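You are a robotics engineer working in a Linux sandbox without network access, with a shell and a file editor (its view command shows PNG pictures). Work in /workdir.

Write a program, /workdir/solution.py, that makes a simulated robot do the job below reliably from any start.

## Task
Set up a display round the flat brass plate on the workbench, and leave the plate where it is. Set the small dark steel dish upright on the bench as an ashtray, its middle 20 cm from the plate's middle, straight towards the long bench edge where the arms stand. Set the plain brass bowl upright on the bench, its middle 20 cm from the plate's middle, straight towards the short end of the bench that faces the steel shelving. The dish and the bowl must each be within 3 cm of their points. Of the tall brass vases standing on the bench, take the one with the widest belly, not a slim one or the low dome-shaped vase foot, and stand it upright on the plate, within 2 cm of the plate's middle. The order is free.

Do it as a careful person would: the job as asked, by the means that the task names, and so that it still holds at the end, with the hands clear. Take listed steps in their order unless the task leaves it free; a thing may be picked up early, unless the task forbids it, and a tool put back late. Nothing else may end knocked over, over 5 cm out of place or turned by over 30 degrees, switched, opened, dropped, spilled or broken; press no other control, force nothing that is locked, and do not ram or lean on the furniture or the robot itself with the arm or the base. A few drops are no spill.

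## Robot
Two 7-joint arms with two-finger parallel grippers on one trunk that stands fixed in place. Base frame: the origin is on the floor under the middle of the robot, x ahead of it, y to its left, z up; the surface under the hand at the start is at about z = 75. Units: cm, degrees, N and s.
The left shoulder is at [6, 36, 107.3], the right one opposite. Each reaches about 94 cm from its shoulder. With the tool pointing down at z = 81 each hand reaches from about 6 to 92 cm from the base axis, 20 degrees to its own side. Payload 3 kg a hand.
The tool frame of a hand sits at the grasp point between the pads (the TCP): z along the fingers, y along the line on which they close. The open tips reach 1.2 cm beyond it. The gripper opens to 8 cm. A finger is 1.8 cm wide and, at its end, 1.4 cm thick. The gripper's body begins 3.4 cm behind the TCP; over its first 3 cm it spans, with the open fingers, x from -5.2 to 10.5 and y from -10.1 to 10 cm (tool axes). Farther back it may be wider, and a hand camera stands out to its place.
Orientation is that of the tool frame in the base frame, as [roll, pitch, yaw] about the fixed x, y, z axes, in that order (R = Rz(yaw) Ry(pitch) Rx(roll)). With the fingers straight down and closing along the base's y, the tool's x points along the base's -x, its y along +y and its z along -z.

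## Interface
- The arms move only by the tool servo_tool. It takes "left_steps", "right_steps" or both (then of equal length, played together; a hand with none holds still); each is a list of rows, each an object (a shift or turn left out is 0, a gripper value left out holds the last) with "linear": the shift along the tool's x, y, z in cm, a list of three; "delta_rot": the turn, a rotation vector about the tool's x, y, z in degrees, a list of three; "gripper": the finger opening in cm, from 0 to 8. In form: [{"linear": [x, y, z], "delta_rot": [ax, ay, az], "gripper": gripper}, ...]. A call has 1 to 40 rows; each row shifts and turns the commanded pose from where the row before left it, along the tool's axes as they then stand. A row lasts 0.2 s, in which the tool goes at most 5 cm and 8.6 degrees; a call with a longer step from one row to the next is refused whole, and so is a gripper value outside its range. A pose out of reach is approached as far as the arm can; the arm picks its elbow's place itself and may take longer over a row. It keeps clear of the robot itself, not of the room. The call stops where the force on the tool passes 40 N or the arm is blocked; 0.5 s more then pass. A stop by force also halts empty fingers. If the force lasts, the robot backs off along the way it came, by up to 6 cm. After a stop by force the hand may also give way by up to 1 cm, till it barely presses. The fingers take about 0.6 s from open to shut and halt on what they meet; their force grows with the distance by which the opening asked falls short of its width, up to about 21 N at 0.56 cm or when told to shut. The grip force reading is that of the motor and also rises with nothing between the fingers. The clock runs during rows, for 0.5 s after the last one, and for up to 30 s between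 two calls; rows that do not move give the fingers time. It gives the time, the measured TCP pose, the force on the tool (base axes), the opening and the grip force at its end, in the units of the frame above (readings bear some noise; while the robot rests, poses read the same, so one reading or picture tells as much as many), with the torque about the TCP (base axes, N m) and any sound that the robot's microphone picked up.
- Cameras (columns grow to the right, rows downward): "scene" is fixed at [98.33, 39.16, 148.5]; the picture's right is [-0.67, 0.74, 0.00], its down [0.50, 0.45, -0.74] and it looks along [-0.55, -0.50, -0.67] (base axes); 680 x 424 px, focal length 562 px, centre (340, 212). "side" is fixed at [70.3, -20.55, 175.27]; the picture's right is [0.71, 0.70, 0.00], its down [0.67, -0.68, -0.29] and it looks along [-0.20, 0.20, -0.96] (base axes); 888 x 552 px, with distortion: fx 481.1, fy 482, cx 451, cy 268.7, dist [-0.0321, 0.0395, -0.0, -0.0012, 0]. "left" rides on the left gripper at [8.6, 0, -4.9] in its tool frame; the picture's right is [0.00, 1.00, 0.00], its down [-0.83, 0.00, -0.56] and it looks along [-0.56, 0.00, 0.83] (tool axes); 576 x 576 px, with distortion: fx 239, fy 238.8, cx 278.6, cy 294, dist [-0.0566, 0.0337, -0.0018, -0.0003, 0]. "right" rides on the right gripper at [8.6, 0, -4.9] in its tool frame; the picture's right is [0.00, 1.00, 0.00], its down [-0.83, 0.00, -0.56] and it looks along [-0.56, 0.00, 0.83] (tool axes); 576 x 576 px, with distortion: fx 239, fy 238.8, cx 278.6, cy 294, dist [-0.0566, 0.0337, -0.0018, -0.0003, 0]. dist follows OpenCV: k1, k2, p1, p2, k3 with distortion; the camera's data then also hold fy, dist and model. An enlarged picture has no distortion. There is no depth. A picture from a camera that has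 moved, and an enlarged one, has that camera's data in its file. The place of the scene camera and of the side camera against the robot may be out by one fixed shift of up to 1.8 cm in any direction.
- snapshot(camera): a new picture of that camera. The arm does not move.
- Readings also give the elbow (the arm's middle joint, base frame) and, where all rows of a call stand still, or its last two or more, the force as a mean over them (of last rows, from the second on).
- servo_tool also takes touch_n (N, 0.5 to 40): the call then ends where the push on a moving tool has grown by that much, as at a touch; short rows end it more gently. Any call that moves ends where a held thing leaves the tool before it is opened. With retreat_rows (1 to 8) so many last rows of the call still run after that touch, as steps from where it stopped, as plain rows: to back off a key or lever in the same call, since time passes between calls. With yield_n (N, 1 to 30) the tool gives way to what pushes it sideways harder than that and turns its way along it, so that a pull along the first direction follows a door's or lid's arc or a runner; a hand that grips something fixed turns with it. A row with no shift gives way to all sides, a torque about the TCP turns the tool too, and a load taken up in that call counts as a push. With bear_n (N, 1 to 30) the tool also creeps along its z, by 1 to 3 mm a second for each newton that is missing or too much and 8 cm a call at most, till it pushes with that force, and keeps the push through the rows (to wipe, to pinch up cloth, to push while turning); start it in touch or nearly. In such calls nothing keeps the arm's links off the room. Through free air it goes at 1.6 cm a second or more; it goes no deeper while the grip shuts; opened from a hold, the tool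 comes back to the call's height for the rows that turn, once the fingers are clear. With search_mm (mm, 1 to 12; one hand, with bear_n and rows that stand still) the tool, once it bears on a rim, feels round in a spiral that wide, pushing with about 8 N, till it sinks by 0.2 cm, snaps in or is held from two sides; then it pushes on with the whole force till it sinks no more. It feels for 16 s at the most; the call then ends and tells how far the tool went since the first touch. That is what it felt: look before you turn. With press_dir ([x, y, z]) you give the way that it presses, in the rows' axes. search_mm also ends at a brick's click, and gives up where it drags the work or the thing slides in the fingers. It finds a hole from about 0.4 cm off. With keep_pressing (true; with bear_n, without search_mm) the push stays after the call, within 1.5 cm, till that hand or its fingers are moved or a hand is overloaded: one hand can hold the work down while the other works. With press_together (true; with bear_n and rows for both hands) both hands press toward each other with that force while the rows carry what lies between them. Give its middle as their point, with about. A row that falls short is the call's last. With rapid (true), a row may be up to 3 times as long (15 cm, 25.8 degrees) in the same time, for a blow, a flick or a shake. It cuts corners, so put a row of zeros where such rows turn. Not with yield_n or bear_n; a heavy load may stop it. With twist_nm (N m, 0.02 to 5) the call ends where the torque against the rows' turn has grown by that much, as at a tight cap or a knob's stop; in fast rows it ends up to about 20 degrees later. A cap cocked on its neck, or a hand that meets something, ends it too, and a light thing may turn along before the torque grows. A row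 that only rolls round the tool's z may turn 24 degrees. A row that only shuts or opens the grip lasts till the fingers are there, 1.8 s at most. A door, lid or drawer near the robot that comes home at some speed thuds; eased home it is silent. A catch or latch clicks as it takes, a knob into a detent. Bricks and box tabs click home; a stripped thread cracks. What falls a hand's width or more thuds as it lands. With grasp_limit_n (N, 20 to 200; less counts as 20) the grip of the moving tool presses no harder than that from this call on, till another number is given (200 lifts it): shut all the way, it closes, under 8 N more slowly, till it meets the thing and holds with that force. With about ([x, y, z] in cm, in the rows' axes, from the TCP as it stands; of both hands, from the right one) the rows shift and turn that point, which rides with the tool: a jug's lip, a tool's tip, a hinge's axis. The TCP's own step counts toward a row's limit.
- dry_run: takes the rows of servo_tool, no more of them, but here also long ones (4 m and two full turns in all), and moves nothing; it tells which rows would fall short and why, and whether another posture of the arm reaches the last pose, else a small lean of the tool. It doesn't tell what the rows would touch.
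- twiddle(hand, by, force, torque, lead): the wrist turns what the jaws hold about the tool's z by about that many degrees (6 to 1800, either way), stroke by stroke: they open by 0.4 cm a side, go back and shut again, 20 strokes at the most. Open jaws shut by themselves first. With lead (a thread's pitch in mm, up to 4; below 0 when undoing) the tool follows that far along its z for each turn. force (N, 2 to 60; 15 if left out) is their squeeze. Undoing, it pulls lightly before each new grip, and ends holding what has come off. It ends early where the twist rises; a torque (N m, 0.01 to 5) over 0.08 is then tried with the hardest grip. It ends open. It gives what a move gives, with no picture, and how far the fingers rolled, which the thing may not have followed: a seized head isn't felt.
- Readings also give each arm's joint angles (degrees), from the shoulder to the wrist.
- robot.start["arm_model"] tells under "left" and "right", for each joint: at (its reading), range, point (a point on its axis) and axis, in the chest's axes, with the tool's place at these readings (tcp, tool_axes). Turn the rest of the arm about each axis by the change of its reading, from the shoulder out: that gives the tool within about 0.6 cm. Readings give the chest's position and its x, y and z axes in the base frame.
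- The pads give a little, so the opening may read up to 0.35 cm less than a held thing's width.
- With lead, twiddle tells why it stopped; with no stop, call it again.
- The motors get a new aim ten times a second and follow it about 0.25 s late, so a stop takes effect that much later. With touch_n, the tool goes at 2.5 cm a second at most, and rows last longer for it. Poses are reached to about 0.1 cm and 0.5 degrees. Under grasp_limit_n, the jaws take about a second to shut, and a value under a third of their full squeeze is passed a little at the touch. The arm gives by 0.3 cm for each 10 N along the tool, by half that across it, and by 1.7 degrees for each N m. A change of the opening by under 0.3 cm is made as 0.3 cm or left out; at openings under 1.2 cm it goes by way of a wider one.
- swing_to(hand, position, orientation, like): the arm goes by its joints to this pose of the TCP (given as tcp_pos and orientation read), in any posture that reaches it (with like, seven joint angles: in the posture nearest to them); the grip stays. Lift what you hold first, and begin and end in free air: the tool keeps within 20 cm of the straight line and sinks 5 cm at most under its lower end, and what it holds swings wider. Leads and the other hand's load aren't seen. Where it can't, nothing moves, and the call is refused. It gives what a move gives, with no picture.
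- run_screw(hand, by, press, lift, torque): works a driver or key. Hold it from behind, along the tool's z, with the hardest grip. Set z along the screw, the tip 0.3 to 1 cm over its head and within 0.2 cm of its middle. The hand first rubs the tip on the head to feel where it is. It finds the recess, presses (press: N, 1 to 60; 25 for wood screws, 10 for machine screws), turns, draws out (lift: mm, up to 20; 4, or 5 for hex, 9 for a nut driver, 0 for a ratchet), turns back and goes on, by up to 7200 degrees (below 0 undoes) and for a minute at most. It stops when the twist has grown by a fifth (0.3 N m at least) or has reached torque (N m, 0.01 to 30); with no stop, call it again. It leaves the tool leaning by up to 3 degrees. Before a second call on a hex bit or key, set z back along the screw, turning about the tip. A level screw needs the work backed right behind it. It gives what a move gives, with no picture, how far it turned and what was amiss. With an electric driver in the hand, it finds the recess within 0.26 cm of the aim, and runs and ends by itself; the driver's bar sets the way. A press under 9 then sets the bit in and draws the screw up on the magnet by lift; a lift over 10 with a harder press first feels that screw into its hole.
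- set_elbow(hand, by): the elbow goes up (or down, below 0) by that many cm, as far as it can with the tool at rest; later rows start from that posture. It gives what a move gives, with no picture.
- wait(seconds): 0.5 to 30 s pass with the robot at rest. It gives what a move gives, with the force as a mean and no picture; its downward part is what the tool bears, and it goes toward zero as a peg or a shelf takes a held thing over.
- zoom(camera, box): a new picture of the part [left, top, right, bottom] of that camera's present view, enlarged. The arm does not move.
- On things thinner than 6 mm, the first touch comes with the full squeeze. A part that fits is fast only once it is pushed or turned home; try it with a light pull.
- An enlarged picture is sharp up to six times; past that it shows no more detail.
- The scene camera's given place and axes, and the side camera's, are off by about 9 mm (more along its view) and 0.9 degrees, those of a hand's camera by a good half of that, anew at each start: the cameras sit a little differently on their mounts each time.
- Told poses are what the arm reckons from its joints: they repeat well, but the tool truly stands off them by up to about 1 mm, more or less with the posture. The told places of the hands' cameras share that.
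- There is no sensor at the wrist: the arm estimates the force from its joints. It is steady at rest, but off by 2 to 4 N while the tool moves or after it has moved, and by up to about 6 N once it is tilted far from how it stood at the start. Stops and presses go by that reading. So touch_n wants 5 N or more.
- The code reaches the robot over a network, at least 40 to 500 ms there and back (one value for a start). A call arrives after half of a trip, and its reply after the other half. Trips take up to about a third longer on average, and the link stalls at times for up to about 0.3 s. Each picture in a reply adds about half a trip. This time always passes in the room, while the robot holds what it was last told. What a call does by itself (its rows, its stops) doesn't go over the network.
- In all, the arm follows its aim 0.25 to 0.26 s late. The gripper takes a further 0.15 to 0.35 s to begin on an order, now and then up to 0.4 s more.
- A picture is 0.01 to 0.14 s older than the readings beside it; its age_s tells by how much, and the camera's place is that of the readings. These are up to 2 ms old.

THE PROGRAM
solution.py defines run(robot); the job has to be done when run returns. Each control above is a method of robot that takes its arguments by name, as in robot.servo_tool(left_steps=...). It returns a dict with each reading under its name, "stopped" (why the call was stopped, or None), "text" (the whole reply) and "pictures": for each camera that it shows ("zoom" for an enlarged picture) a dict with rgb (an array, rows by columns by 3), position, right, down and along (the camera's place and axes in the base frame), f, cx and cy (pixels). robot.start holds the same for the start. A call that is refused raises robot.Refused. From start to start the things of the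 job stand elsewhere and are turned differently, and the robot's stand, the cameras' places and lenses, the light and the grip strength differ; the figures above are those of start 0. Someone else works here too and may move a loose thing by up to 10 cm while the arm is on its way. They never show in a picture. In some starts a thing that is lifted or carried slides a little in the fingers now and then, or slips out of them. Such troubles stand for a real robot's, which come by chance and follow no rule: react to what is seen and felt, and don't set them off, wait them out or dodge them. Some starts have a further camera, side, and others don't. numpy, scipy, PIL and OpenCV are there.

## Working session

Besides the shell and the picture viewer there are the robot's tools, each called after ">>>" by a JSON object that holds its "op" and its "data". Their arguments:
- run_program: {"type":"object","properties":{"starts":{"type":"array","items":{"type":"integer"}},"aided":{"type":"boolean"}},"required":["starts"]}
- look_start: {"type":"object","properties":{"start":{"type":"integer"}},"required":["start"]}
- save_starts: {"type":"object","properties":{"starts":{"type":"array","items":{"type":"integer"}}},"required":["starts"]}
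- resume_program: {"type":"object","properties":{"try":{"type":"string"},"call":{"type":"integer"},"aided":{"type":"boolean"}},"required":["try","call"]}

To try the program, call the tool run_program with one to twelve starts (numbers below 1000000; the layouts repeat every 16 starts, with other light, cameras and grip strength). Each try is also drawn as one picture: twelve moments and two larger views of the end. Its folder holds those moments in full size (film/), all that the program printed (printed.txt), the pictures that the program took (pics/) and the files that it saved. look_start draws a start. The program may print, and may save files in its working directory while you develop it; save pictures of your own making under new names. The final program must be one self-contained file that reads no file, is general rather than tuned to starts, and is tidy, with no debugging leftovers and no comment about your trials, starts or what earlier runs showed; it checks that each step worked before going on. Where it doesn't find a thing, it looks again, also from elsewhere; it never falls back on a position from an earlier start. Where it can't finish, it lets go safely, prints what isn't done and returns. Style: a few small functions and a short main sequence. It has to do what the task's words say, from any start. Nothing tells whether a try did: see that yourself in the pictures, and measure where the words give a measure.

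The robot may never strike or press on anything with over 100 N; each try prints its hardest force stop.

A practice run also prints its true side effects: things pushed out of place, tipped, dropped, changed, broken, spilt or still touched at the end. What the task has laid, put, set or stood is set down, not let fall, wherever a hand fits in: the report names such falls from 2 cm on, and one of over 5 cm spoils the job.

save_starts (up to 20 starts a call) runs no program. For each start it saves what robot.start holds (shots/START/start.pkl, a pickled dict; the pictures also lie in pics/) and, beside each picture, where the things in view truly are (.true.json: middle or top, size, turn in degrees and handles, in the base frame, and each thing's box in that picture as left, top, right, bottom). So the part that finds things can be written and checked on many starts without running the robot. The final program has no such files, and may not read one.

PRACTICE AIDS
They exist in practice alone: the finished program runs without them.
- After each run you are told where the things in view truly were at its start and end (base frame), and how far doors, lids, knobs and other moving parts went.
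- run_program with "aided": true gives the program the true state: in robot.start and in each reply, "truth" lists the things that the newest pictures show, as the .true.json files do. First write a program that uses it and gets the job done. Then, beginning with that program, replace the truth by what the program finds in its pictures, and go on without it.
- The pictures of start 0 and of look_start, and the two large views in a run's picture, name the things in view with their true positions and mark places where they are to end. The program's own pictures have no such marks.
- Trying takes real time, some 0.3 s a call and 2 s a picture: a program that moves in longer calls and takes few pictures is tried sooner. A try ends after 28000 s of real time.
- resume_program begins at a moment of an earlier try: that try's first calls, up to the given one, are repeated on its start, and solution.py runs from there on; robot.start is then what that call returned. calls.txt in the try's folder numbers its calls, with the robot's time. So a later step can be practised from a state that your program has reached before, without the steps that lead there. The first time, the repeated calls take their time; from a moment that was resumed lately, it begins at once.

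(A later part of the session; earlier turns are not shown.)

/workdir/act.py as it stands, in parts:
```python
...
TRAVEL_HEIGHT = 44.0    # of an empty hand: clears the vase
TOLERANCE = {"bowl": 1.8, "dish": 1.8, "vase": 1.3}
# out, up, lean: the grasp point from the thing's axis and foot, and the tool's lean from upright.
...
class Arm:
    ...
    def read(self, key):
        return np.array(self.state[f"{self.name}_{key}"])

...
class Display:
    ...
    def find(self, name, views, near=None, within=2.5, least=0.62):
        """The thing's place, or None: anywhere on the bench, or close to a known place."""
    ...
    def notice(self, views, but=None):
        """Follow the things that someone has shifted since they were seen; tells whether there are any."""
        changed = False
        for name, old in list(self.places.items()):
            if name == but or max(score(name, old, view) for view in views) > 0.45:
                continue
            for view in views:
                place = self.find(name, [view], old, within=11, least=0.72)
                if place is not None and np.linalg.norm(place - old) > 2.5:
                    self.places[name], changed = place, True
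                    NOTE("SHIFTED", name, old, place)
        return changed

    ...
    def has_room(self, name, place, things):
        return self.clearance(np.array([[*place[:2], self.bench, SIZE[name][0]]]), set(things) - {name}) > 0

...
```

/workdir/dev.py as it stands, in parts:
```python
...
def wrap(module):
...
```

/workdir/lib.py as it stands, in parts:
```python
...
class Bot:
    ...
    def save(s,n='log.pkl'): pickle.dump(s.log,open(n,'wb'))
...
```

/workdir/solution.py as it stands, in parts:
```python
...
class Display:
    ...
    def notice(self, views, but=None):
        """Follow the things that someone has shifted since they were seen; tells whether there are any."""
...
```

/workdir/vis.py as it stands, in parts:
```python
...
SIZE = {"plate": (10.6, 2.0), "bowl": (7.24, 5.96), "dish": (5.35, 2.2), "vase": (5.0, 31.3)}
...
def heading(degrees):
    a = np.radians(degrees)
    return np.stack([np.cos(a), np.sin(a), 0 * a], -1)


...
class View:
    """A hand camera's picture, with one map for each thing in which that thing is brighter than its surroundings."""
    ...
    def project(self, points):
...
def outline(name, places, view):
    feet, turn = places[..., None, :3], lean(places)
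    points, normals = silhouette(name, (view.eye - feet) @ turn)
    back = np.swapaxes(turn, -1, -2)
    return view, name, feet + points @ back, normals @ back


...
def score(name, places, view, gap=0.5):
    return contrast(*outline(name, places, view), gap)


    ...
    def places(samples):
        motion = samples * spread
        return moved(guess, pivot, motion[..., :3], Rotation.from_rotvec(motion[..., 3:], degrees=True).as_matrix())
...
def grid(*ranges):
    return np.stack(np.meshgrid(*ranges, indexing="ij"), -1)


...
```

>>> {"op": "run_program", "data": {"starts": [700012,700013,700014,700015,812345,823456,834567,845678,856789,867890,878901,889012]}}

```text
start 700012: the program ran to its end; ended at 219 s after 159 calls; force stops 0; side effects: none; picture: runs/023_start700012/film.png
truly, at the start (base frame, cm): dark steel dish middle [37.7, -19.7, 76.1], turned -175.0 degrees; workbench left end top [52.0, 3.0, 75.0], turned -90.0 degrees; plain brass bowl middle [52.0, -19.0, 78.0], turned -90.0 degrees; wide brass vase middle [80.2, -14.6, 90.6], turned -96.0 degrees; plain brass plate middle [62.1, 12.6, 76.0], turned -90.0 degrees; red-banded punch middle [46.1, -32.7, 81.9], turned 45.0 degrees; blue-banded punch middle [46.5, -37.1, 81.9], turned 88.0 degrees; green-banded punch middle [46.5, -41.3, 81.9], turned 143.0 degrees; wooden punch block middle [46.5, -39.0, 77.7], turned -90.0 degrees; wooden-handled scriber middle [54.6, -41.8, 75.6], turned -87.0 degrees; large brass vase foot middle [82.4, -42.8, 84.8], turned -70.0 degrees; brown felt dauber middle [64.0, -55.0, 77.1], turned -90.0 degrees
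truly, at the end (base frame, cm): dark steel dish middle [41.9, 12.5, 76.1], turned -159.0 degrees; workbench left end top [52.0, 3.0, 75.0], turned -90.0 degrees; plain brass bowl middle [61.9, 32.6, 78.0], turned -92.0 degrees; wide brass vase middle [61.9, 12.8, 91.0], turned -75.0 degrees; plain brass plate middle [62.1, 12.6, 76.0], turned -90.0 degrees; red-banded punch middle [46.1, -32.7, 81.9], turned 45.0 degrees; blue-banded punch middle [46.5, -37.1, 81.9], turned 88.0 degrees; green-banded punch middle [46.5, -41.3, 81.9], turned 143.0 degrees

start 700013: the program ran to its end; ended at 213 s after 145 calls; force stops 0; side effects: none; picture: runs/023_start700013/film.png
truly, at the start (base frame, cm): dark steel dish middle [40.1, 0.4, 76.1], turned -112.0 degrees; workbench left end top [52.0, -2.0, 75.0], turned -90.0 degrees; plain brass bowl middle [52.0, -24.0, 78.0], turned -90.0 degrees; wide brass vase middle [67.0, -16.0, 90.6], turned -120.0 degrees; plain brass plate middle [63.6, 5.3, 76.0], turned -90.0 degrees; red-banded punch middle [46.1, -37.7, 81.9], turned 45.0 degrees; blue-banded punch middle [46.5, -42.1, 81.9], turned 88.0 degrees; green-banded punch middle [46.5, -46.3, 81.9], turned 143.0 degrees; wooden punch block middle [46.5, -44.0, 77.7], turned -90.0 degrees; wooden-handled scriber middle [54.6, -46.8, 75.6], turned -87.0 degrees
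truly, at the end (base frame, cm): dark steel dish middle [43.4, 4.4, 76.1], turned -116.0 degrees; workbench left end top [52.0, -2.0, 75.0], turned -90.0 degrees; plain brass bowl middle [63.3, 25.2, 78.0], turned -108.0 degrees; wide brass vase middle [63.5, 5.0, 91.0], turned -100.0 degrees; plain brass plate middle [63.6, 5.3, 76.0], turned -90.0 degrees; red-banded punch middle [46.1, -37.7, 81.9], turned 45.0 degrees; blue-banded punch middle [46.5, -42.1, 81.9], turned 88.0 degrees

start 700014: the program ran to its end; ended at 210 s after 148 calls; force stops 0; side effects: none; picture: runs/023_start700014/film.png
truly, at the start (base frame, cm): dark steel dish middle [38.1, -5.8, 76.1], turned -172.0 degrees; workbench left end top [52.0, -7.0, 75.0], turned -90.0 degrees; plain brass bowl middle [52.0, -29.0, 78.0], turned -90.0 degrees; wide brass vase middle [78.7, -29.5, 90.6], turned -146.0 degrees; plain brass plate middle [65.6, -10.0, 76.0], turned -90.0 degrees; red-banded punch middle [46.1, -42.7, 81.9], turned 45.0 degrees; blue-banded punch middle [46.5, -47.1, 81.9], turned 88.0 degrees; green-banded punch middle [46.5, -51.3, 81.9], turned 143.0 degrees; wooden-handled scriber middle [54.6, -51.8, 75.6], turned -87.0 degrees; wooden punch block middle [46.5, -49.0, 77.7], turned -90.0 degrees; large brass vase foot middle [82.4, -52.8, 84.8], turned -70.0 degrees; brown felt dauber middle [64.0, -65.0, 77.1], turned -90.0 degrees
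truly, at the end (base frame, cm): dark steel dish middle [45.9, -10.7, 76.1], turned -175.0 degrees; workbench left end top [52.0, -7.0, 75.0], turned -90.0 degrees; plain brass bowl middle [65.5, 9.9, 78.0], turned -98.0 degrees; wide brass vase middle [65.7, -10.0, 91.0], turned -136.0 degrees; plain brass plate middle [65.6, -10.0, 76.0], turned -90.0 degrees; red-banded punch middle [46.1, -42.7, 81.9], turned 45.0 degrees

start 700015: the program ran to its end; ended at 204 s after 143 calls; force stops 0; side effects: none; picture: runs/023_start700015/film.png
truly, at the start (base frame, cm): dark steel dish middle [40.9, 12.5, 76.1], turned 8.0 degrees; workbench left end top [47.0, 3.0, 75.0], turned -90.0 degrees; plain brass bowl middle [39.1, -17.9, 78.0], turned -79.0 degrees; wide brass vase middle [70.1, -16.9, 90.6], turned -73.0 degrees; plain brass plate middle [60.3, 2.5, 76.0], turned -90.0 degrees; red-banded punch middle [41.1, -32.7, 81.9], turned 45.0 degrees; blue-banded punch middle [41.5, -37.1, 81.9], turned 88.0 degrees; green-banded punch middle [41.5, -41.3, 81.9], turned 143.0 degrees; wooden-handled scriber middle [49.6, -41.8, 75.6], turned -87.0 degrees; large brass vase foot middle [77.4, -42.8, 84.8], turned -70.0 degrees; wooden punch block middle [41.5, -39.0, 77.7], turned -90.0 degrees
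truly, at the end (base frame, cm): dark steel dish middle [40.0, 1.8, 76.1], turned -11.0 degrees; workbench left end top [47.0, 3.0, 75.0], turned -90.0 degrees; plain brass bowl middle [60.2, 22.4, 78.0], turned -72.0 degrees; wide brass vase middle [60.5, 2.5, 91.0], turned -53.0 degrees; plain brass plate middle [60.3, 2.5, 76.0], turned -90.0 degrees; red-banded punch middle [41.1, -32.7, 81.9], turned 45.0 degrees; blue-banded punch middle [41.5, -37.1, 81.9], turned 88.0 degrees; green-banded punch middle [41.5, -41.3, 81.9], turned 143.0 degrees

start 812345: the program ran to its end; ended at 321 s after 253 calls; force stops 0; side effects: none; picture: runs/023_start812345/film.png
truly, at the start (base frame, cm): dark steel dish middle [43.2, -11.1, 76.1], turned -92.0 degrees; workbench left end top [52.0, -2.0, 75.0], turned -90.0 degrees; plain brass bowl middle [57.3, -20.2, 78.0], turned 86.0 degrees; wide brass vase middle [72.1, -17.0, 90.6], turned -86.0 degrees; plain brass plate middle [63.5, 5.9, 76.0], turned -90.0 degrees; red-banded punch middle [46.1, -37.7, 81.9], turned 45.0 degrees; blue-banded punch middle [46.5, -42.1, 81.9], turned 88.0 degrees; green-banded punch middle [46.5, -46.3, 81.9], turned 143.0 degrees; wooden punch block middle [46.5, -44.0, 77.7], turned -90.0 degrees; wooden-handled scriber middle [54.6, -46.8, 75.6], turned -87.0 degrees
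truly, at the end (base frame, cm): dark steel dish middle [43.6, 5.5, 76.1], turned -102.0 degrees; workbench left end top [52.0, -2.0, 75.0], turned -90.0 degrees; plain brass bowl middle [63.2, 25.9, 78.0], turned 71.0 degrees; wide brass vase middle [63.7, 5.9, 91.0], turned -66.0 degrees; plain brass plate middle [63.5, 5.9, 76.0], turned -90.0 degrees; red-banded punch middle [46.1, -37.7, 81.9], turned 45.0 degrees; blue-banded punch middle [46.5, -42.1, 81.9], turned 88.0 degrees
Setback: the left hand did not get there (stopped in row 7 (left hand): the held thing left the tool; the commanded pose is now the measured one)
Setback: something has been shifted
Setback: something has been shifted
Setback: the dish has left the fingers

start 823456: the program ran to its end; ended at 191 s after 156 calls; force stops 0; side effects: none; picture: runs/023_start823456/film.png
truly, at the start (base frame, cm): dark steel dish middle [37.3, -9.2, 76.1], turned -96.0 degrees; workbench left end top [47.0, -2.0, 75.0], turned -90.0 degrees; plain brass bowl middle [55.5, -20.1, 78.0], turned -99.0 degrees; wide brass vase middle [74.3, -16.8, 90.6], turned 146.0 degrees; plain brass plate middle [55.0, 6.2, 76.0], turned -90.0 degrees; red-banded punch middle [41.1, -37.7, 81.9], turned 45.0 degrees; blue-banded punch middle [41.5, -42.1, 81.9], turned 88.0 degrees; green-banded punch middle [41.5, -46.3, 81.9], turned 143.0 degrees; wooden punch block middle [41.5, -44.0, 77.7], turned -90.0 degrees; wooden-handled scriber middle [49.6, -46.8, 75.6], turned -87.0 degrees
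truly, at the end (base frame, cm): dark steel dish middle [35.3, 5.0, 76.1], turned -99.0 degrees; workbench left end top [47.0, -2.0, 75.0], turned -90.0 degrees; plain brass bowl middle [54.7, 26.2, 78.0], turned -108.0 degrees; wide brass vase middle [55.1, 6.1, 91.0], turned 163.0 degrees; plain brass plate middle [55.0, 6.2, 76.0], turned -90.0 degrees; red-banded punch middle [41.1, -37.7, 81.9], turned 45.0 degrees; blue-banded punch middle [41.5, -42.1, 81.9], turned 88.0 degrees

start 834567: the program ran to its end; ended at 255 s after 147 calls; force stops 0; side effects: none; picture: runs/023_start834567/film.png
truly, at the start (base frame, cm): dark steel dish middle [34.8, -2.5, 76.1], turned 156.0 degrees; workbench left end top [47.0, -2.0, 75.0], turned -90.0 degrees; plain brass bowl middle [47.0, -24.0, 78.0], turned -90.0 degrees; wide brass vase middle [72.2, -18.7, 90.6], turned 180.0 degrees; plain brass plate middle [58.2, 0.2, 76.0], turned -90.0 degrees; red-banded punch middle [41.1, -37.7, 81.9], turned 45.0 degrees; blue-banded punch middle [41.5, -42.1, 81.9], turned 88.0 degrees; green-banded punch middle [41.5, -46.3, 81.9], turned 143.0 degrees; wooden punch block middle [41.5, -44.0, 77.7], turned -90.0 degrees; wooden-handled scriber middle [49.6, -46.8, 75.6], turned -87.0 degrees; large brass vase foot middle [77.4, -47.8, 84.8], turned -70.0 degrees; brown felt dauber middle [59.0, -60.0, 77.1], turned -90.0 degrees
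truly, at the end (base frame, cm): dark steel dish middle [37.7, -0.5, 76.1], turned 154.0 degrees; workbench left end top [47.0, -2.0, 75.0], turned -90.0 degrees; plain brass bowl middle [57.9, 20.2, 78.0], turned -108.0 degrees; wide brass vase middle [58.2, 0.3, 91.0], turned -161.0 degrees; plain brass plate middle [58.2, 0.2, 76.0], turned -90.0 degrees; red-banded punch middle [41.1, -37.7, 81.9], turned 45.0 degrees; blue-banded punch middle [41.5, -42.1, 81.9], turned 88.0 degrees

start 845678: the program ran to its end; ended at 176 s after 148 calls; force stops 0; side effects: none; picture: runs/023_start845678/film.png
truly, at the start (base frame, cm): dark steel dish middle [38.1, -5.8, 76.1], turned -172.0 degrees; workbench left end top [52.0, -7.0, 75.0], turned -90.0 degrees; plain brass bowl middle [52.0, -29.0, 78.0], turned -90.0 degrees; wide brass vase middle [78.7, -29.5, 90.6], turned -146.0 degrees; plain brass plate middle [65.6, -10.0, 76.0], turned -90.0 degrees; red-banded punch middle [46.1, -42.7, 81.9], turned 45.0 degrees; blue-banded punch middle [46.5, -47.1, 81.9], turned 88.0 degrees; green-banded punch middle [46.5, -51.3, 81.9], turned 143.0 degrees; wooden punch block middle [46.5, -49.0, 77.7], turned -90.0 degrees
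truly, at the end (base frame, cm): dark steel dish middle [45.7, -10.5, 76.1], turned -174.0 degrees; workbench left end top [52.0, -7.0, 75.0], turned -90.0 degrees; plain brass bowl middle [65.5, 9.9, 78.0], turned -108.0 degrees; wide brass vase middle [65.8, -9.9, 91.0], turned -128.0 degrees; plain brass plate middle [65.6, -10.0, 76.0], turned -90.0 degrees; red-banded punch middle [46.1, -42.7, 81.9], turned 45.0 degrees

start 856789: the program ran to its end; ended at 231 s after 143 calls; force stops 0; side effects: none; picture: runs/023_start856789/film.png
truly, at the start (base frame, cm): dark steel dish middle [47.2, 3.3, 76.1], turned 48.0 degrees; workbench left end top [57.0, -2.0, 75.0], turned -90.0 degrees; plain brass bowl middle [46.8, -21.8, 78.0], turned 100.0 degrees; wide brass vase middle [79.0, -13.2, 90.6], turned -28.0 degrees; plain brass plate middle [70.5, 6.0, 76.0], turned -90.0 degrees; red-banded punch middle [51.1, -37.7, 81.9], turned 45.0 degrees; blue-banded punch middle [51.5, -42.1, 81.9], turned 88.0 degrees; green-banded punch middle [51.5, -46.3, 81.9], turned 143.0 degrees; wooden punch block middle [51.5, -44.0, 77.7], turned -90.0 degrees; wooden-handled scriber middle [59.6, -46.8, 75.6], turned -87.0 degrees
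truly, at the end (base frame, cm): dark steel dish middle [50.6, 5.6, 76.1], turned 48.0 degrees; workbench left end top [57.0, -2.0, 75.0], turned -90.0 degrees; plain brass bowl middle [70.4, 25.7, 78.0], turned 82.0 degrees; wide brass vase middle [70.6, 6.0, 91.0], turned -17.0 degrees; plain brass plate middle [70.5, 6.0, 76.0], turned -90.0 degrees; red-banded punch middle [51.1, -37.7, 81.9], turned 45.0 degrees; blue-banded punch middle [51.5, -42.1, 81.9], turned 88.0 degrees

start 867890: the program ran to its end; ended at 225 s after 161 calls; force stops 0; side effects: none; picture: runs/023_start867890/film.png
truly, at the start (base frame, cm): dark steel dish middle [41.0, -13.0, 76.1], turned -90.0 degrees; workbench left end top [52.0, -2.0, 75.0], turned -90.0 degrees; plain brass bowl middle [52.0, -24.0, 78.0], turned -90.0 degrees; wide brass vase middle [72.1, -15.5, 90.6], turned -15.0 degrees; plain brass plate middle [63.0, 7.0, 76.0], turned -90.0 degrees; red-banded punch middle [46.1, -37.7, 81.9], turned 45.0 degrees; blue-banded punch middle [46.5, -42.1, 81.9], turned 88.0 degrees; green-banded punch middle [46.5, -46.3, 81.9], turned 143.0 degrees; wooden punch block middle [46.5, -44.0, 77.7], turned -90.0 degrees; wooden-handled scriber middle [54.6, -46.8, 75.6], turned -87.0 degrees
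truly, at the end (base frame, cm): dark steel dish middle [43.1, 6.9, 76.1], turned -91.0 degrees; workbench left end top [52.0, -2.0, 75.0], turned -90.0 degrees; plain brass bowl middle [62.8, 27.1, 78.0], turned -91.0 degrees; wide brass vase middle [62.4, 6.9, 91.0], turned 8.0 degrees; plain brass plate middle [63.0, 7.0, 76.0], turned -90.0 degrees; red-banded punch middle [46.1, -37.7, 81.9], turned 45.0 degrees; blue-banded punch middle [46.5, -42.1, 81.9], turned 88.0 degrees; green-banded punch middle [46.5, -46.3, 81.9], turned 143.0 degrees

start 878901: the program ran to its end; ended at 225 s after 177 calls; force stops 0; side effects: none; picture: runs/023_start878901/film.png
truly, at the start (base frame, cm): dark steel dish middle [47.2, 3.3, 76.1], turned 48.0 degrees; workbench left end top [57.0, -2.0, 75.0], turned -90.0 degrees; plain brass bowl middle [46.8, -21.8, 78.0], turned 100.0 degrees; wide brass vase middle [79.0, -13.2, 90.6], turned -28.0 degrees; plain brass plate middle [70.5, 6.0, 76.0], turned -90.0 degrees; red-banded punch middle [51.1, -37.7, 81.9], turned 45.0 degrees; blue-banded punch middle [51.5, -42.1, 81.9], turned 88.0 degrees; green-banded punch middle [51.5, -46.3, 81.9], turned 143.0 degrees; wooden punch block middle [51.5, -44.0, 77.7], turned -90.0 degrees; wooden-handled scriber middle [59.6, -46.8, 75.6], turned -87.0 degrees
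truly, at the end (base frame, cm): dark steel dish middle [50.5, 5.6, 76.1], turned 48.0 degrees; workbench left end top [57.0, -2.0, 75.0], turned -90.0 degrees; plain brass bowl middle [70.5, 25.8, 78.0], turned 72.0 degrees; wide brass vase middle [70.7, 6.0, 91.0], turned -27.0 degrees; plain brass plate middle [70.5, 6.0, 76.0], turned -90.0 degrees; red-banded punch middle [51.1, -37.7, 81.9], turned 45.0 degrees; blue-banded punch middle [51.5, -42.1, 81.9], turned 88.0 degrees
The vase has slid down in the fingers and is taken anew.

start 889012: the program ran to its end; ended at 191 s after 150 calls; force stops 0; side effects: none; picture: runs/023_start889012/film.png
truly, at the start (base frame, cm): dark steel dish middle [37.6, -15.6, 76.1], turned -180.0 degrees; workbench left end top [52.0, -2.0, 75.0], turned -90.0 degrees; plain brass bowl middle [52.0, -24.0, 78.0], turned -90.0 degrees; wide brass vase middle [74.7, -22.9, 90.6], turned 174.0 degrees; plain brass plate middle [60.4, -4.3, 76.0], turned -90.0 degrees; red-banded punch middle [46.1, -37.7, 81.9], turned 45.0 degrees; blue-banded punch middle [46.5, -42.1, 81.9], turned 88.0 degrees; green-banded punch middle [46.5, -46.3, 81.9], turned 143.0 degrees; wooden punch block middle [46.5, -44.0, 77.7], turned -90.0 degrees; wooden-handled scriber middle [54.6, -46.8, 75.6], turned -87.0 degrees
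truly, at the end (base frame, cm): dark steel dish middle [40.5, -4.7, 76.1], turned -180.0 degrees; workbench left end top [52.0, -2.0, 75.0], turned -90.0 degrees; plain brass bowl middle [60.3, 15.7, 78.0], turned -108.0 degrees; wide brass vase middle [60.5, -4.3, 91.0], turned -165.0 degrees; plain brass plate middle [60.4, -4.3, 76.0], turned -90.0 degrees; red-banded punch middle [46.1, -37.7, 81.9], turned 45.0 degrees; blue-banded punch middle [46.5, -42.1, 81.9], turned 88.0 degrees; green-banded punch middle [46.5, -46.3, 81.9], turned 143.0 degrees
```

```bash
cd /workdir && cmp solution.py solution_v4.py && ls runs/023_start812345/pics | grep png | sed 's/.png//' | tr '\n' ' '; echo; awk '{printf "%s:%s:%s ",$1,$2,substr($4,1,3)}' runs/023_start812345/calls.txt | cut -c1-2600
```

```text
000_left 000_right 000_scene 000_side 008_left 009_right 015_left 016_right 024_left 025_right 027_left 029_left 035_left 036_right 039_left 040_right 054_left 055_right 062_left 063_right 066_left 068_left 078_left 079_right 086_left 087_right 090_left 092_left 101_left 103_right 110_left 111_right 114_left 116_left 122_left 123_right 126_left 127_right 129_left 130_right 133_left 134_right 136_left 137_right 141_left 142_right 152_left 153_right 160_left 161_right 164_right 166_right 172_right 173_left 176_right 177_left 179_right 180_left 194_left 195_right 202_left 203_right 205_left 207_left 213_left 214_right 217_left 218_right 222_left 223_right 232_left 233_right 240_left 241_right 243_right 246_right 248_right 253_right 254_left 258_right 259_left 262_right 263_left 266_right 267_left 271_right 272_left 275_right 276_left 279_right 280_left 289_left 290_right 
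1:1.3:ser 2:2.3:ser 3:2.5:dry 4:4.7:ser 5:4.8:dry 6:6.1:ser 7:6.2:sna 8:6.6:sna 9:7.0:dry 10:9.0:ser 11:9.2:dry 12:11.9:ser 13:12.1:sna 14:12.3:sna 15:21.2:dry 16:23.1:ser 17:23.2:dry 18:25.9:ser 19:27.5:ser 20:27.7:sna 21:27.9:sna 22:30.1:ser 23:30.2:sna 24:31.8:ser 25:31.9:sna 26:34.8:ser 27:36.2:ser 28:37.4:wai 29:39.4:ser 30:39.6:sna 31:39.8:sna 32:43.2:ser 33:43.3:sna 34:43.6:sna 35:45.4:ser 36:47.2:ser 37:48.6:ser 38:50.9:ser 39:52.7:ser 40:54.0:ser 41:54.1:dry 42:55.5:ser 43:55.7:dry 44:57.7:ser 45:57.9:sna 46:58.1:sna 47:61.2:dry 48:63.2:ser 49:63.4:dry 50:65.0:ser 51:66.2:ser 52:66.4:sna 53:66.6:sna 54:68.9:ser 55:69.0:sna 56:70.7:ser 57:70.8:sna 58:72.2:ser 59:74.2:ser 60:75.5:ser 61:75.6:dry 62:77.0:ser 63:77.2:dry 64:80.0:ser 65:80.1:sna 66:80.4:sna 67:84.1:dry 68:86.2:ser 69:86.3:dry 70:87.8:ser 71:89.0:ser 72:89.2:sna 73:89.4:sna 74:91.5:ser 75:91.6:sna 76:93.2:ser 77:93.5:sna 78:94.9:ser 79:97.2:ser 80:98.4:ser 81:98.6:dry 82:100.0:ser 83:100.1:dry 84:102.2:ser 85:102.3:sna 86:102.6:sna 87:106.2:dry 88:109.0:ser 89:109.1:dry 90:110.8:ser 91:112.2:ser 92:112.4:sna 93:112.6:sna 94:114.8:ser 95:114.9:sna 96:116.6:ser 97:116.7:sna 98:119.6:ser 99:120.8:ser 100:122.0:wai 101:124.0:ser 102:124.2:sna 103:124.4:sna 104:127.8:ser 105:128.0:sna 106:128.2:sna 107:131.7:ser 108:131.9:sna 109:132.1:sna 110:135.4:ser 111:135.6:sna 112:135.8:sna 113:138.8:ser 114:139.0:sna 115:139.2:sna 116:141.1:ser 117:144.6:ser 118:144.7:sna 119:144.9:sna 120:147.1:ser 121:149.1:ser 122:151.2:ser 123:152.4:ser 124:152.6:dry 125:155.2:ser 126:155.3:dry 127:158.1:ser 128:158.3:sna 129:158.5:sna 130:162.1:dry 131:165.0:ser 132:165.1:dry 133:166.9:ser 134:169.1:ser 135:169.2:sna 136:169.5:sna 137:172.0:ser 138:172.1:sna 139:173.8:ser 140:174.0:sna 141:177.0:ser 142:178.2:ser 143:179.3:wai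 144:181.2:ser 145:181.3:sna 146:181.6:sna 147:183.6:ser 148:186.0:ser 149:186.2:sna 150:186.4:sna 151:188.8:ser 152:189.0:sna 153:189.2:sna 154:190.8:ser 155:193.7:ser 156:195.3:ser 157:196.6:ser 158:198.6:ser 159:200.9:ser 160:202.5:ser 161:202.7:dry 162:205.3:ser 163:205.5:dry 164:208.3:ser 165:208.5:sna 166:208.7:sna 167:211.8:dry 168:214.1:ser 169:214.4:dry 170:215.6:ser 171:217.3:ser 172:217.4:sna 173:217.6:sna 174:219.9:ser 175:220.1:sna 176:221.9:ser 177:222.0:sna 178:224.8:ser 179:226.6:ser 180:227.7:wai 181:229.8:ser 182:229.9:sna 183:230.1:sna 184:232.0:ser 185:234.0:ser 186:234.2:sna 187:234.4:sna 188:236.0:ser 189:239.3:ser 190:239.4:sna 191:239.7:sna 192:241.7:ser 193:243.8:ser 194:246.1:ser 195:247.7:ser 196:247.9:dry 197:249.1:ser 198:249.3:dry 199:251.3:ser 200:251.7:sna 
```

View /workdir/runs/023_start812345/film.png

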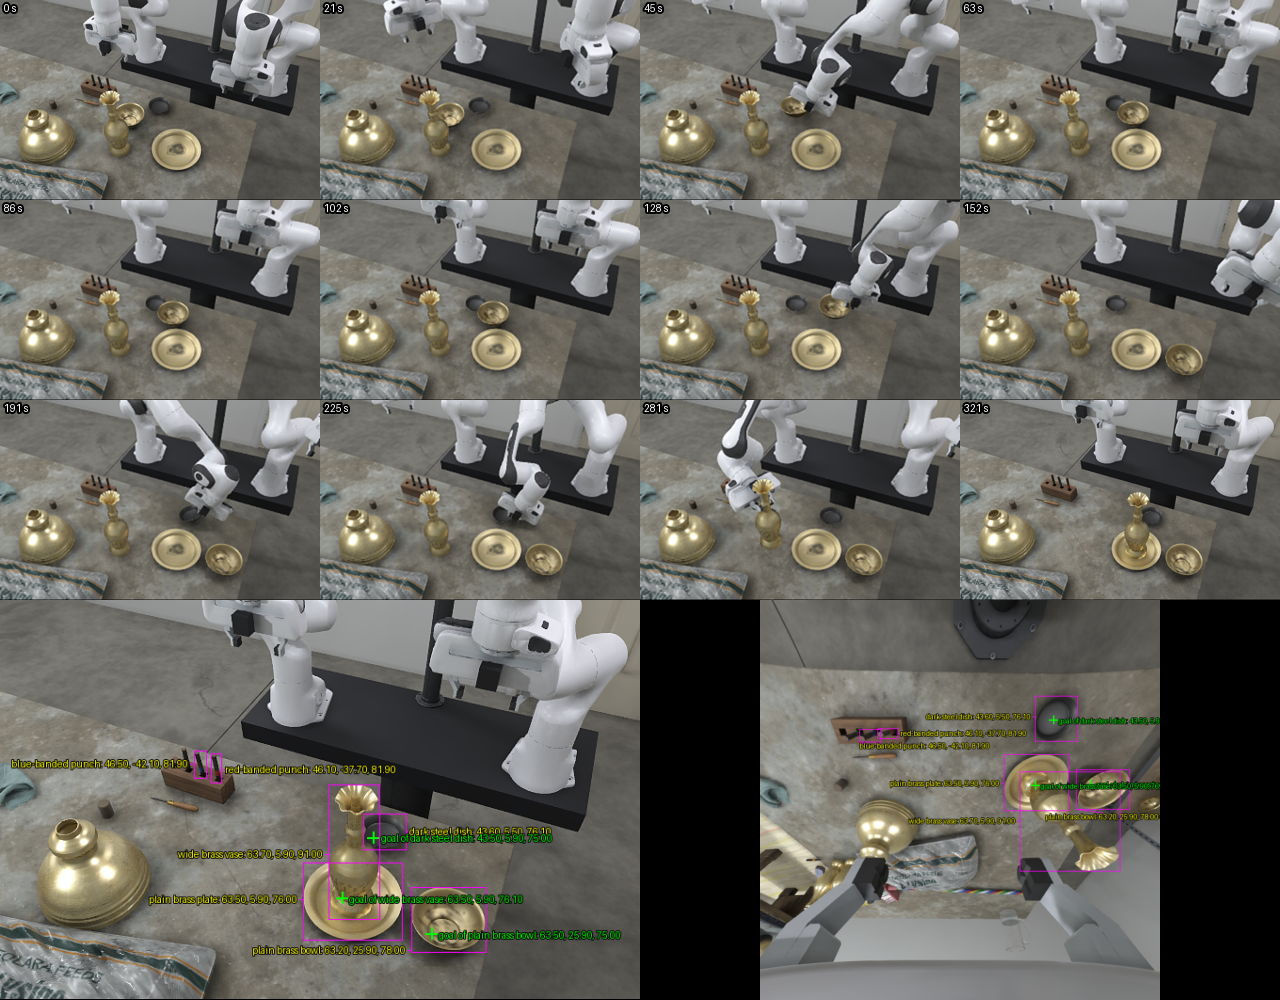

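```bash
cd /workdir && cat > t10.py <<'EOF'
import json,numpy as np,builtins
from PIL import Image,ImageDraw
from vis import *
np.set_printoptions(precision=2,suppress=True,linewidth=200)
d='runs/023_start812345/pics/'
def load(n):
    p=json.load(open(d+n+'.json'));p={k:np.array(v) if isinstance(v,list) else v for k,v in p.items()};p['rgb']=np.array(Image.open(d+n+'.png').convert('RGB'));return p
names=['066_left','068_left','090_left','092_left','114_left','116_left']
im=Image.new('RGB',(1500,1000))
for i,n in enumerate(names):
    v=View(load(n),np.zeros(6));a=Image.fromarray(v.picture['rgb']);dr=ImageDraw.Draw(a);out=[]
    for name,near,w in(('bowl',[46,-1],7),('dish',[43,-11],11),('plate',[63.5,5.9],11),('vase',[72,-17],11)):
        P=(np.r_[near,75,0,0]+grid(*[np.arange(-w,w,.3)]*2,[0],[0],[0]))[:,:,0,0,0]
        s=score(name,P,v);b=P[np.unravel_index(s.argmax(),s.shape)];out.append(f'{name} {b[:2]} {s.max():.2f}')
        if s.max()>.4:
            for u in v.project(outline(name,b,v)[2]): dr.ellipse([*(u-1.5),*(u+1.5)],fill={'bowl':'red','dish':'cyan'}.get(name,'lime'))
    print(n,*out);dr.text((5,5),n,fill='yellow');im.paste(a.resize((500,500)),(500*(i//2),500*(i%2)))
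im.save('v/alarm.png')
EOF
python3 t10.py
```

```text
066_left bowl [49.2 -2. ] 0.83 dish [ 43.1 -12.1] 0.63 plate [64.2  5.7] 0.63 vase [ 73.6 -17.5] 0.78
068_left bowl [48.3 -1.7] 0.85 dish [ 42.2 -16.3] 0.56 plate [53.7 -5.1] 0.66 vase [ 73.6 -17.5] 0.60
090_left bowl [49.2 -2. ] 0.84 dish [ 43.1 -12.1] 0.70 plate [64.5  5.7] 0.75 vase [ 72.4 -16.6] 0.69
092_left bowl [48.6 -2.3] 0.86 dish [ 43.1 -11.2] 0.59 plate [54.6 -4.8] 0.83 vase [ 71.5 -16. ] 0.41
114_left bowl [49.2 -1.7] 0.82 dish [ 41.9 -12.1] 0.73 plate [64.2  6.3] 0.73 vase [ 72.4 -16.3] 0.54
116_left bowl [48.6 -2. ] 0.82 dish [ 41.6 -11.8] 0.71 plate [55.2 -3.6] 0.77 vase [ 72.1 -16.3] 0.22
```

View /workdir/v/alarm.png

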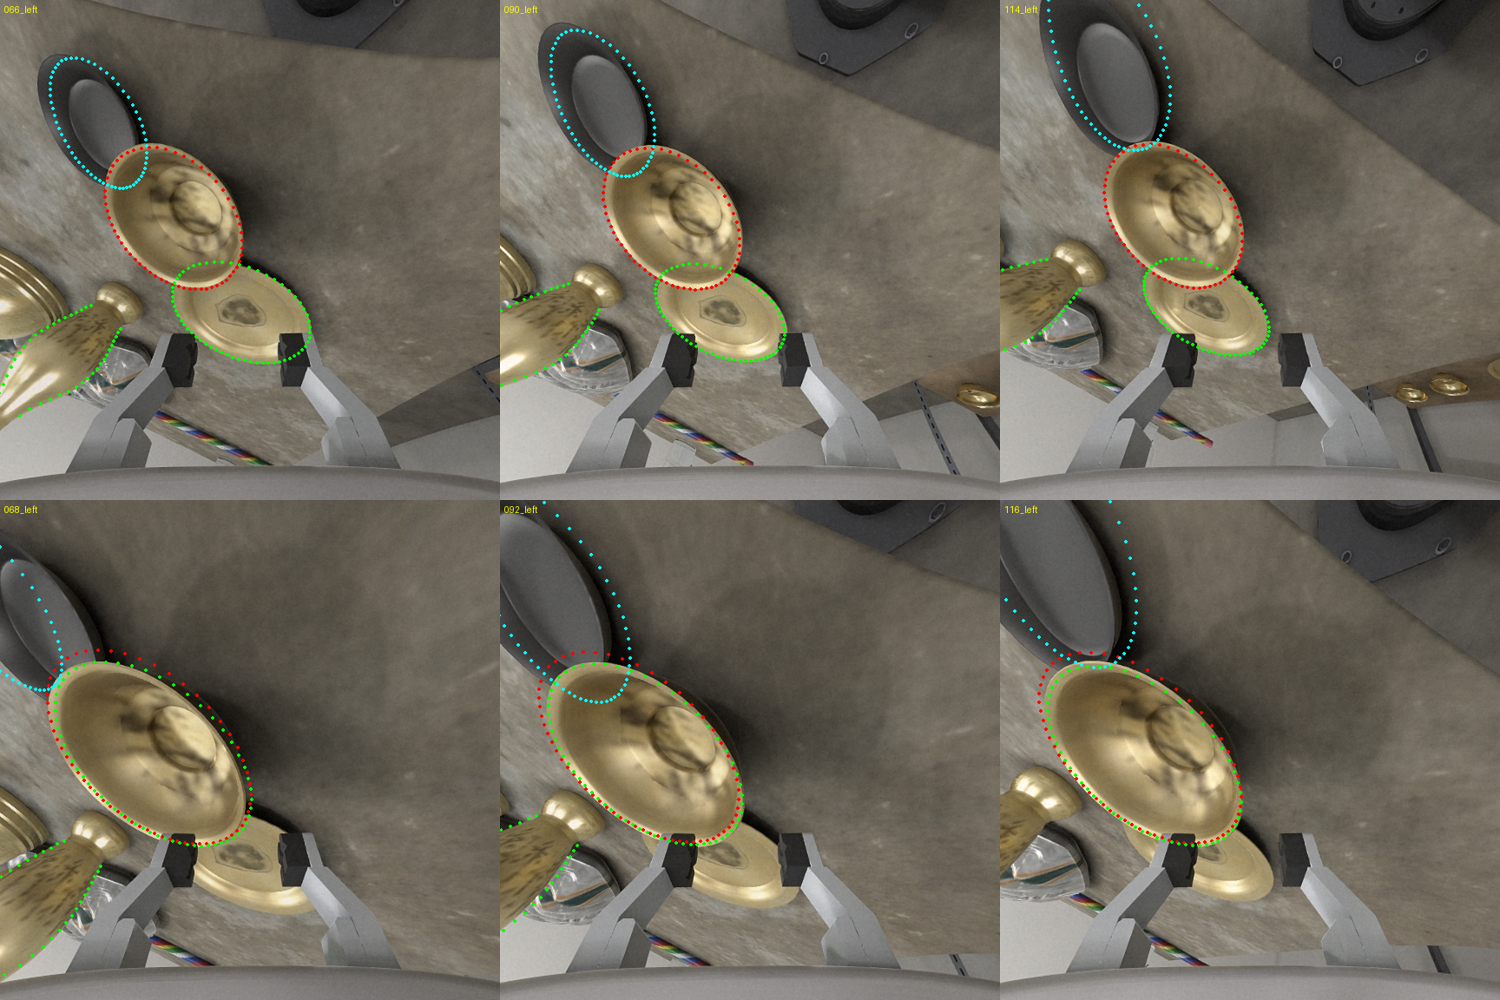

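```bash
cd /workdir && cp act.py act_v4.py && python3 - <<'EOF'
s=open('act.py').read()
old='''                place = self.find(name, [view], old, within=11, least=0.72)
                if place is not None and np.linalg.norm(place - old) > 2.5:
'''
new='''                place = self.find(name, [view], old, within=SHIFT, least=0.72)
                if place is not None and 2.5 < np.linalg.norm(place - old) < SHIFT and self.has_room(name, place, SIZE):
'''
assert old in s
s=s.replace(old,new)
s=s.replace('''TOLERANCE = {''','''SHIFT = 11.0            # the farthest that someone may have moved a thing
TOLERANCE = {''',1)
s=s.replace('"""Follow the things that someone has shifted since they were seen; tells whether there are any."""','"""Follow the things that someone has shifted to a free spot nearby; tells whether there are any."""')
open('act.py','w').write(s)
EOF
cat faults.py faulttest1.py faulttest2.py | cut -c1-220; grep -l SHIFTED runs/0*/log.txt
```

```text
import numpy as np,dev
def drop_on(what,over,dist):
    """Let go of `what` once, where it passes within dist of `over`."""
    def after(s,name,kw,r):
        if name!='servo_tool' or getattr(s,'dropped',0) or getattr(s,'tracked',[0])[0]!=what: return
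        h='left' if 'left_steps' in kw else 'right'
        if r[h+'_grasp_force']<10 or 'touch_n' in kw: return
        from scipy.spatial.transform import Rotation
        R=Rotation.from_euler('xyz',r[h+'_orientation'],degrees=True).as_matrix()
        y=R[:2,1]/np.linalg.norm(R[:2,1]);c=np.array(r[h+'_tcp_pos'][:2])-y*{'bowl':6.4,'dish':5,'vase':0}[what]
        d=np.linalg.norm(c-s.T[over]['centre'][:2])
        if d<dist:
            s.dropped=1;s.w('FAULT drop at',d)
            s.r.servo_tool(**{h+'_steps':[{'gripper':4 if what!='vase' else 8}]})
            r=s.r.servo_tool(**{h+'_steps':[{'gripper':0}]});s.last=r
            return r
    dev.AFTER=after
import sys; sys.path.insert(0,'/workdir')
import dev, act, numpy as np
from vis import heading
count={}
def nth(k):
    count[k]=count.get(k,0)+1;return count[k]
_carry=act.Load.carry;_deliver=act.Display.deliver;_reaches=act.Arm.reaches;_approach=act.Display.approach;_travel=act.Arm.travel
def carry(s,way):
    if s.name=='vase' and nth('vasecarry')==4: raise act.Setback('FAULT interrupted')
    _carry(s,way)
def deliver(s,load,side,yaw):
    if load.name in('bowl','vase') and nth('d'+load.name)==(1 if load.name=='bowl' else 2):
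        s.places['plate']=s.places['plate']+np.r_[7*heading(np.random.uniform(0,360)),0,0];NOTE('FAULT plate belief')
    _deliver(s,load,side,yaw)
def approach(s,arm,name,side,yaw):
    if name=='dish' and nth('ad')==1:
        s.places['dish']=s.places['dish']+np.r_[7*heading(np.random.uniform(0,360)),0,0];NOTE('FAULT dish belief')
    _approach(s,arm,name,side,yaw)
def travel(s,pose):
    if nth('t') in(6,7,9):
        s.reaches=lambda *a:False;NOTE('FAULT swing')
    _travel(s,pose);s.__dict__.pop('reaches',None)
act.Load.carry=carry;act.Display.deliver=deliver;act.Display.approach=approach;act.Arm.travel=travel
run = dev.wrap(act)
import sys; sys.path.insert(0,'/workdir')
import dev, act, numpy as np
from act import *
S=dict(n=0,k=0,mode='',fired=False)
def fault(s,name,kw):
    if name=='servo_tool' and kw.get('touch_n')==7:
        S['n']+=1
        if S['n']==S['k']:
            h='left_steps' if 'left_steps' in kw else 'right_steps'
            s.w('FAULT',S['mode'],'stride',S['k'])
            if S['mode']=='moving':
                kw[h][min(1,len(kw[h])-1)]['gripper']=4.4;S['fired']=h
            else:
                s.r.servo_tool(**{h:[{'gripper':4.4}]});s.r.servo_tool(**{h:[{'gripper':0}]})
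    return kw
def after(s,name,kw,r):
    if S['fired']:
        h=S['fired'];S['fired']=False
        q=s.r.servo_tool(**{h:[{'gripper':0}]});q['stopped']=r['stopped'];s.last=q;return q
dev.FAULT,dev.AFTER=fault,after
def short(robot):
    d=Display(robot);d.survey()
    i=int(round(d.places['plate'][0]*10+d.places['plate'][1]*3))
    import os
    st=int(robot.start['left_tcp_pos'][0]*100)
    n=len(os.listdir('/workdir/v/claims'));open(f'/workdir/v/claims/{os.getpid()}_{st}','w')
    S['mode']=['moving','still'][n%2];S['k']=[2,2,3,3,4,4,5,5][n%8]
    for _ in range(4):
        try:
            d.move('vase')
        except Setback as e: act.print('Setback',e)
        d.survey()
        if 'vase' not in d.undone(): break
act.run=short
run = dev.wrap(act)
runs/012_start12/log.txt
runs/012_start13/log.txt
runs/012_start2/log.txt
runs/012_start7/log.txt
runs/018_start12/log.txt
```

```bash
cd /workdir && cat > t11.py <<'EOF'
import json,numpy as np,builtins,importlib
from PIL import Image
from vis import *
builtins.NOTE=lambda *a:None
d='runs/023_start812345/pics/'
def load(n):
    p=json.load(open(d+n+'.json'));p={k:np.array(v) if isinstance(v,list) else v for k,v in p.items()};p['rgb']=np.array(Image.open(d+n+'.png').convert('RGB'));return p
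for mod in('act_v4','act'):
    m=importlib.import_module(mod);res=[]
    for n in['066_left','068_left','090_left','092_left','114_left','116_left']:
        D=m.Display.__new__(m.Display);D.bench=75.
        D.places={k:np.r_[v,75,0,0] for k,v in dict(plate=[63.5,5.9],bowl=[48.8,-2],dish=[43.2,-11.1],vase=[72.1,-17]).items()}
        res.append(D.notice([View(load(n),np.zeros(6))],but='bowl'))
    print(mod,res)
EOF
python3 t11.py
cat > faulttest3.py <<'EOF'
import sys; sys.path.insert(0,'/workdir')
import dev, act, numpy as np
from vis import heading
count={}
def nth(k):
    count[k]=count.get(k,0)+1;return count[k]
_deliver=act.Display.deliver;_approach=act.Display.approach
def wrong(s,name):
    s.places[name]=s.places[name]+np.r_[np.random.uniform(4,10)*heading(np.random.uniform(0,360)),0,0];NOTE('FAULT belief',name,s.places[name])
def deliver(s,load,side,yaw):
    if nth('d'+load.name)==1: wrong(s,'plate')
    return _deliver(s,load,side,yaw)
def approach(s,arm,name,side,yaw):
    if nth('a'+name)==1: wrong(s,name)
    _approach(s,arm,name,side,yaw)
act.Display.deliver=deliver;act.Display.approach=approach
run = dev.wrap(act)
EOF
cp faulttest3.py solution.py
```

```text
act_v4 [False, False, False, True, False, False]
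act [False, False, False, False, False, False]
```

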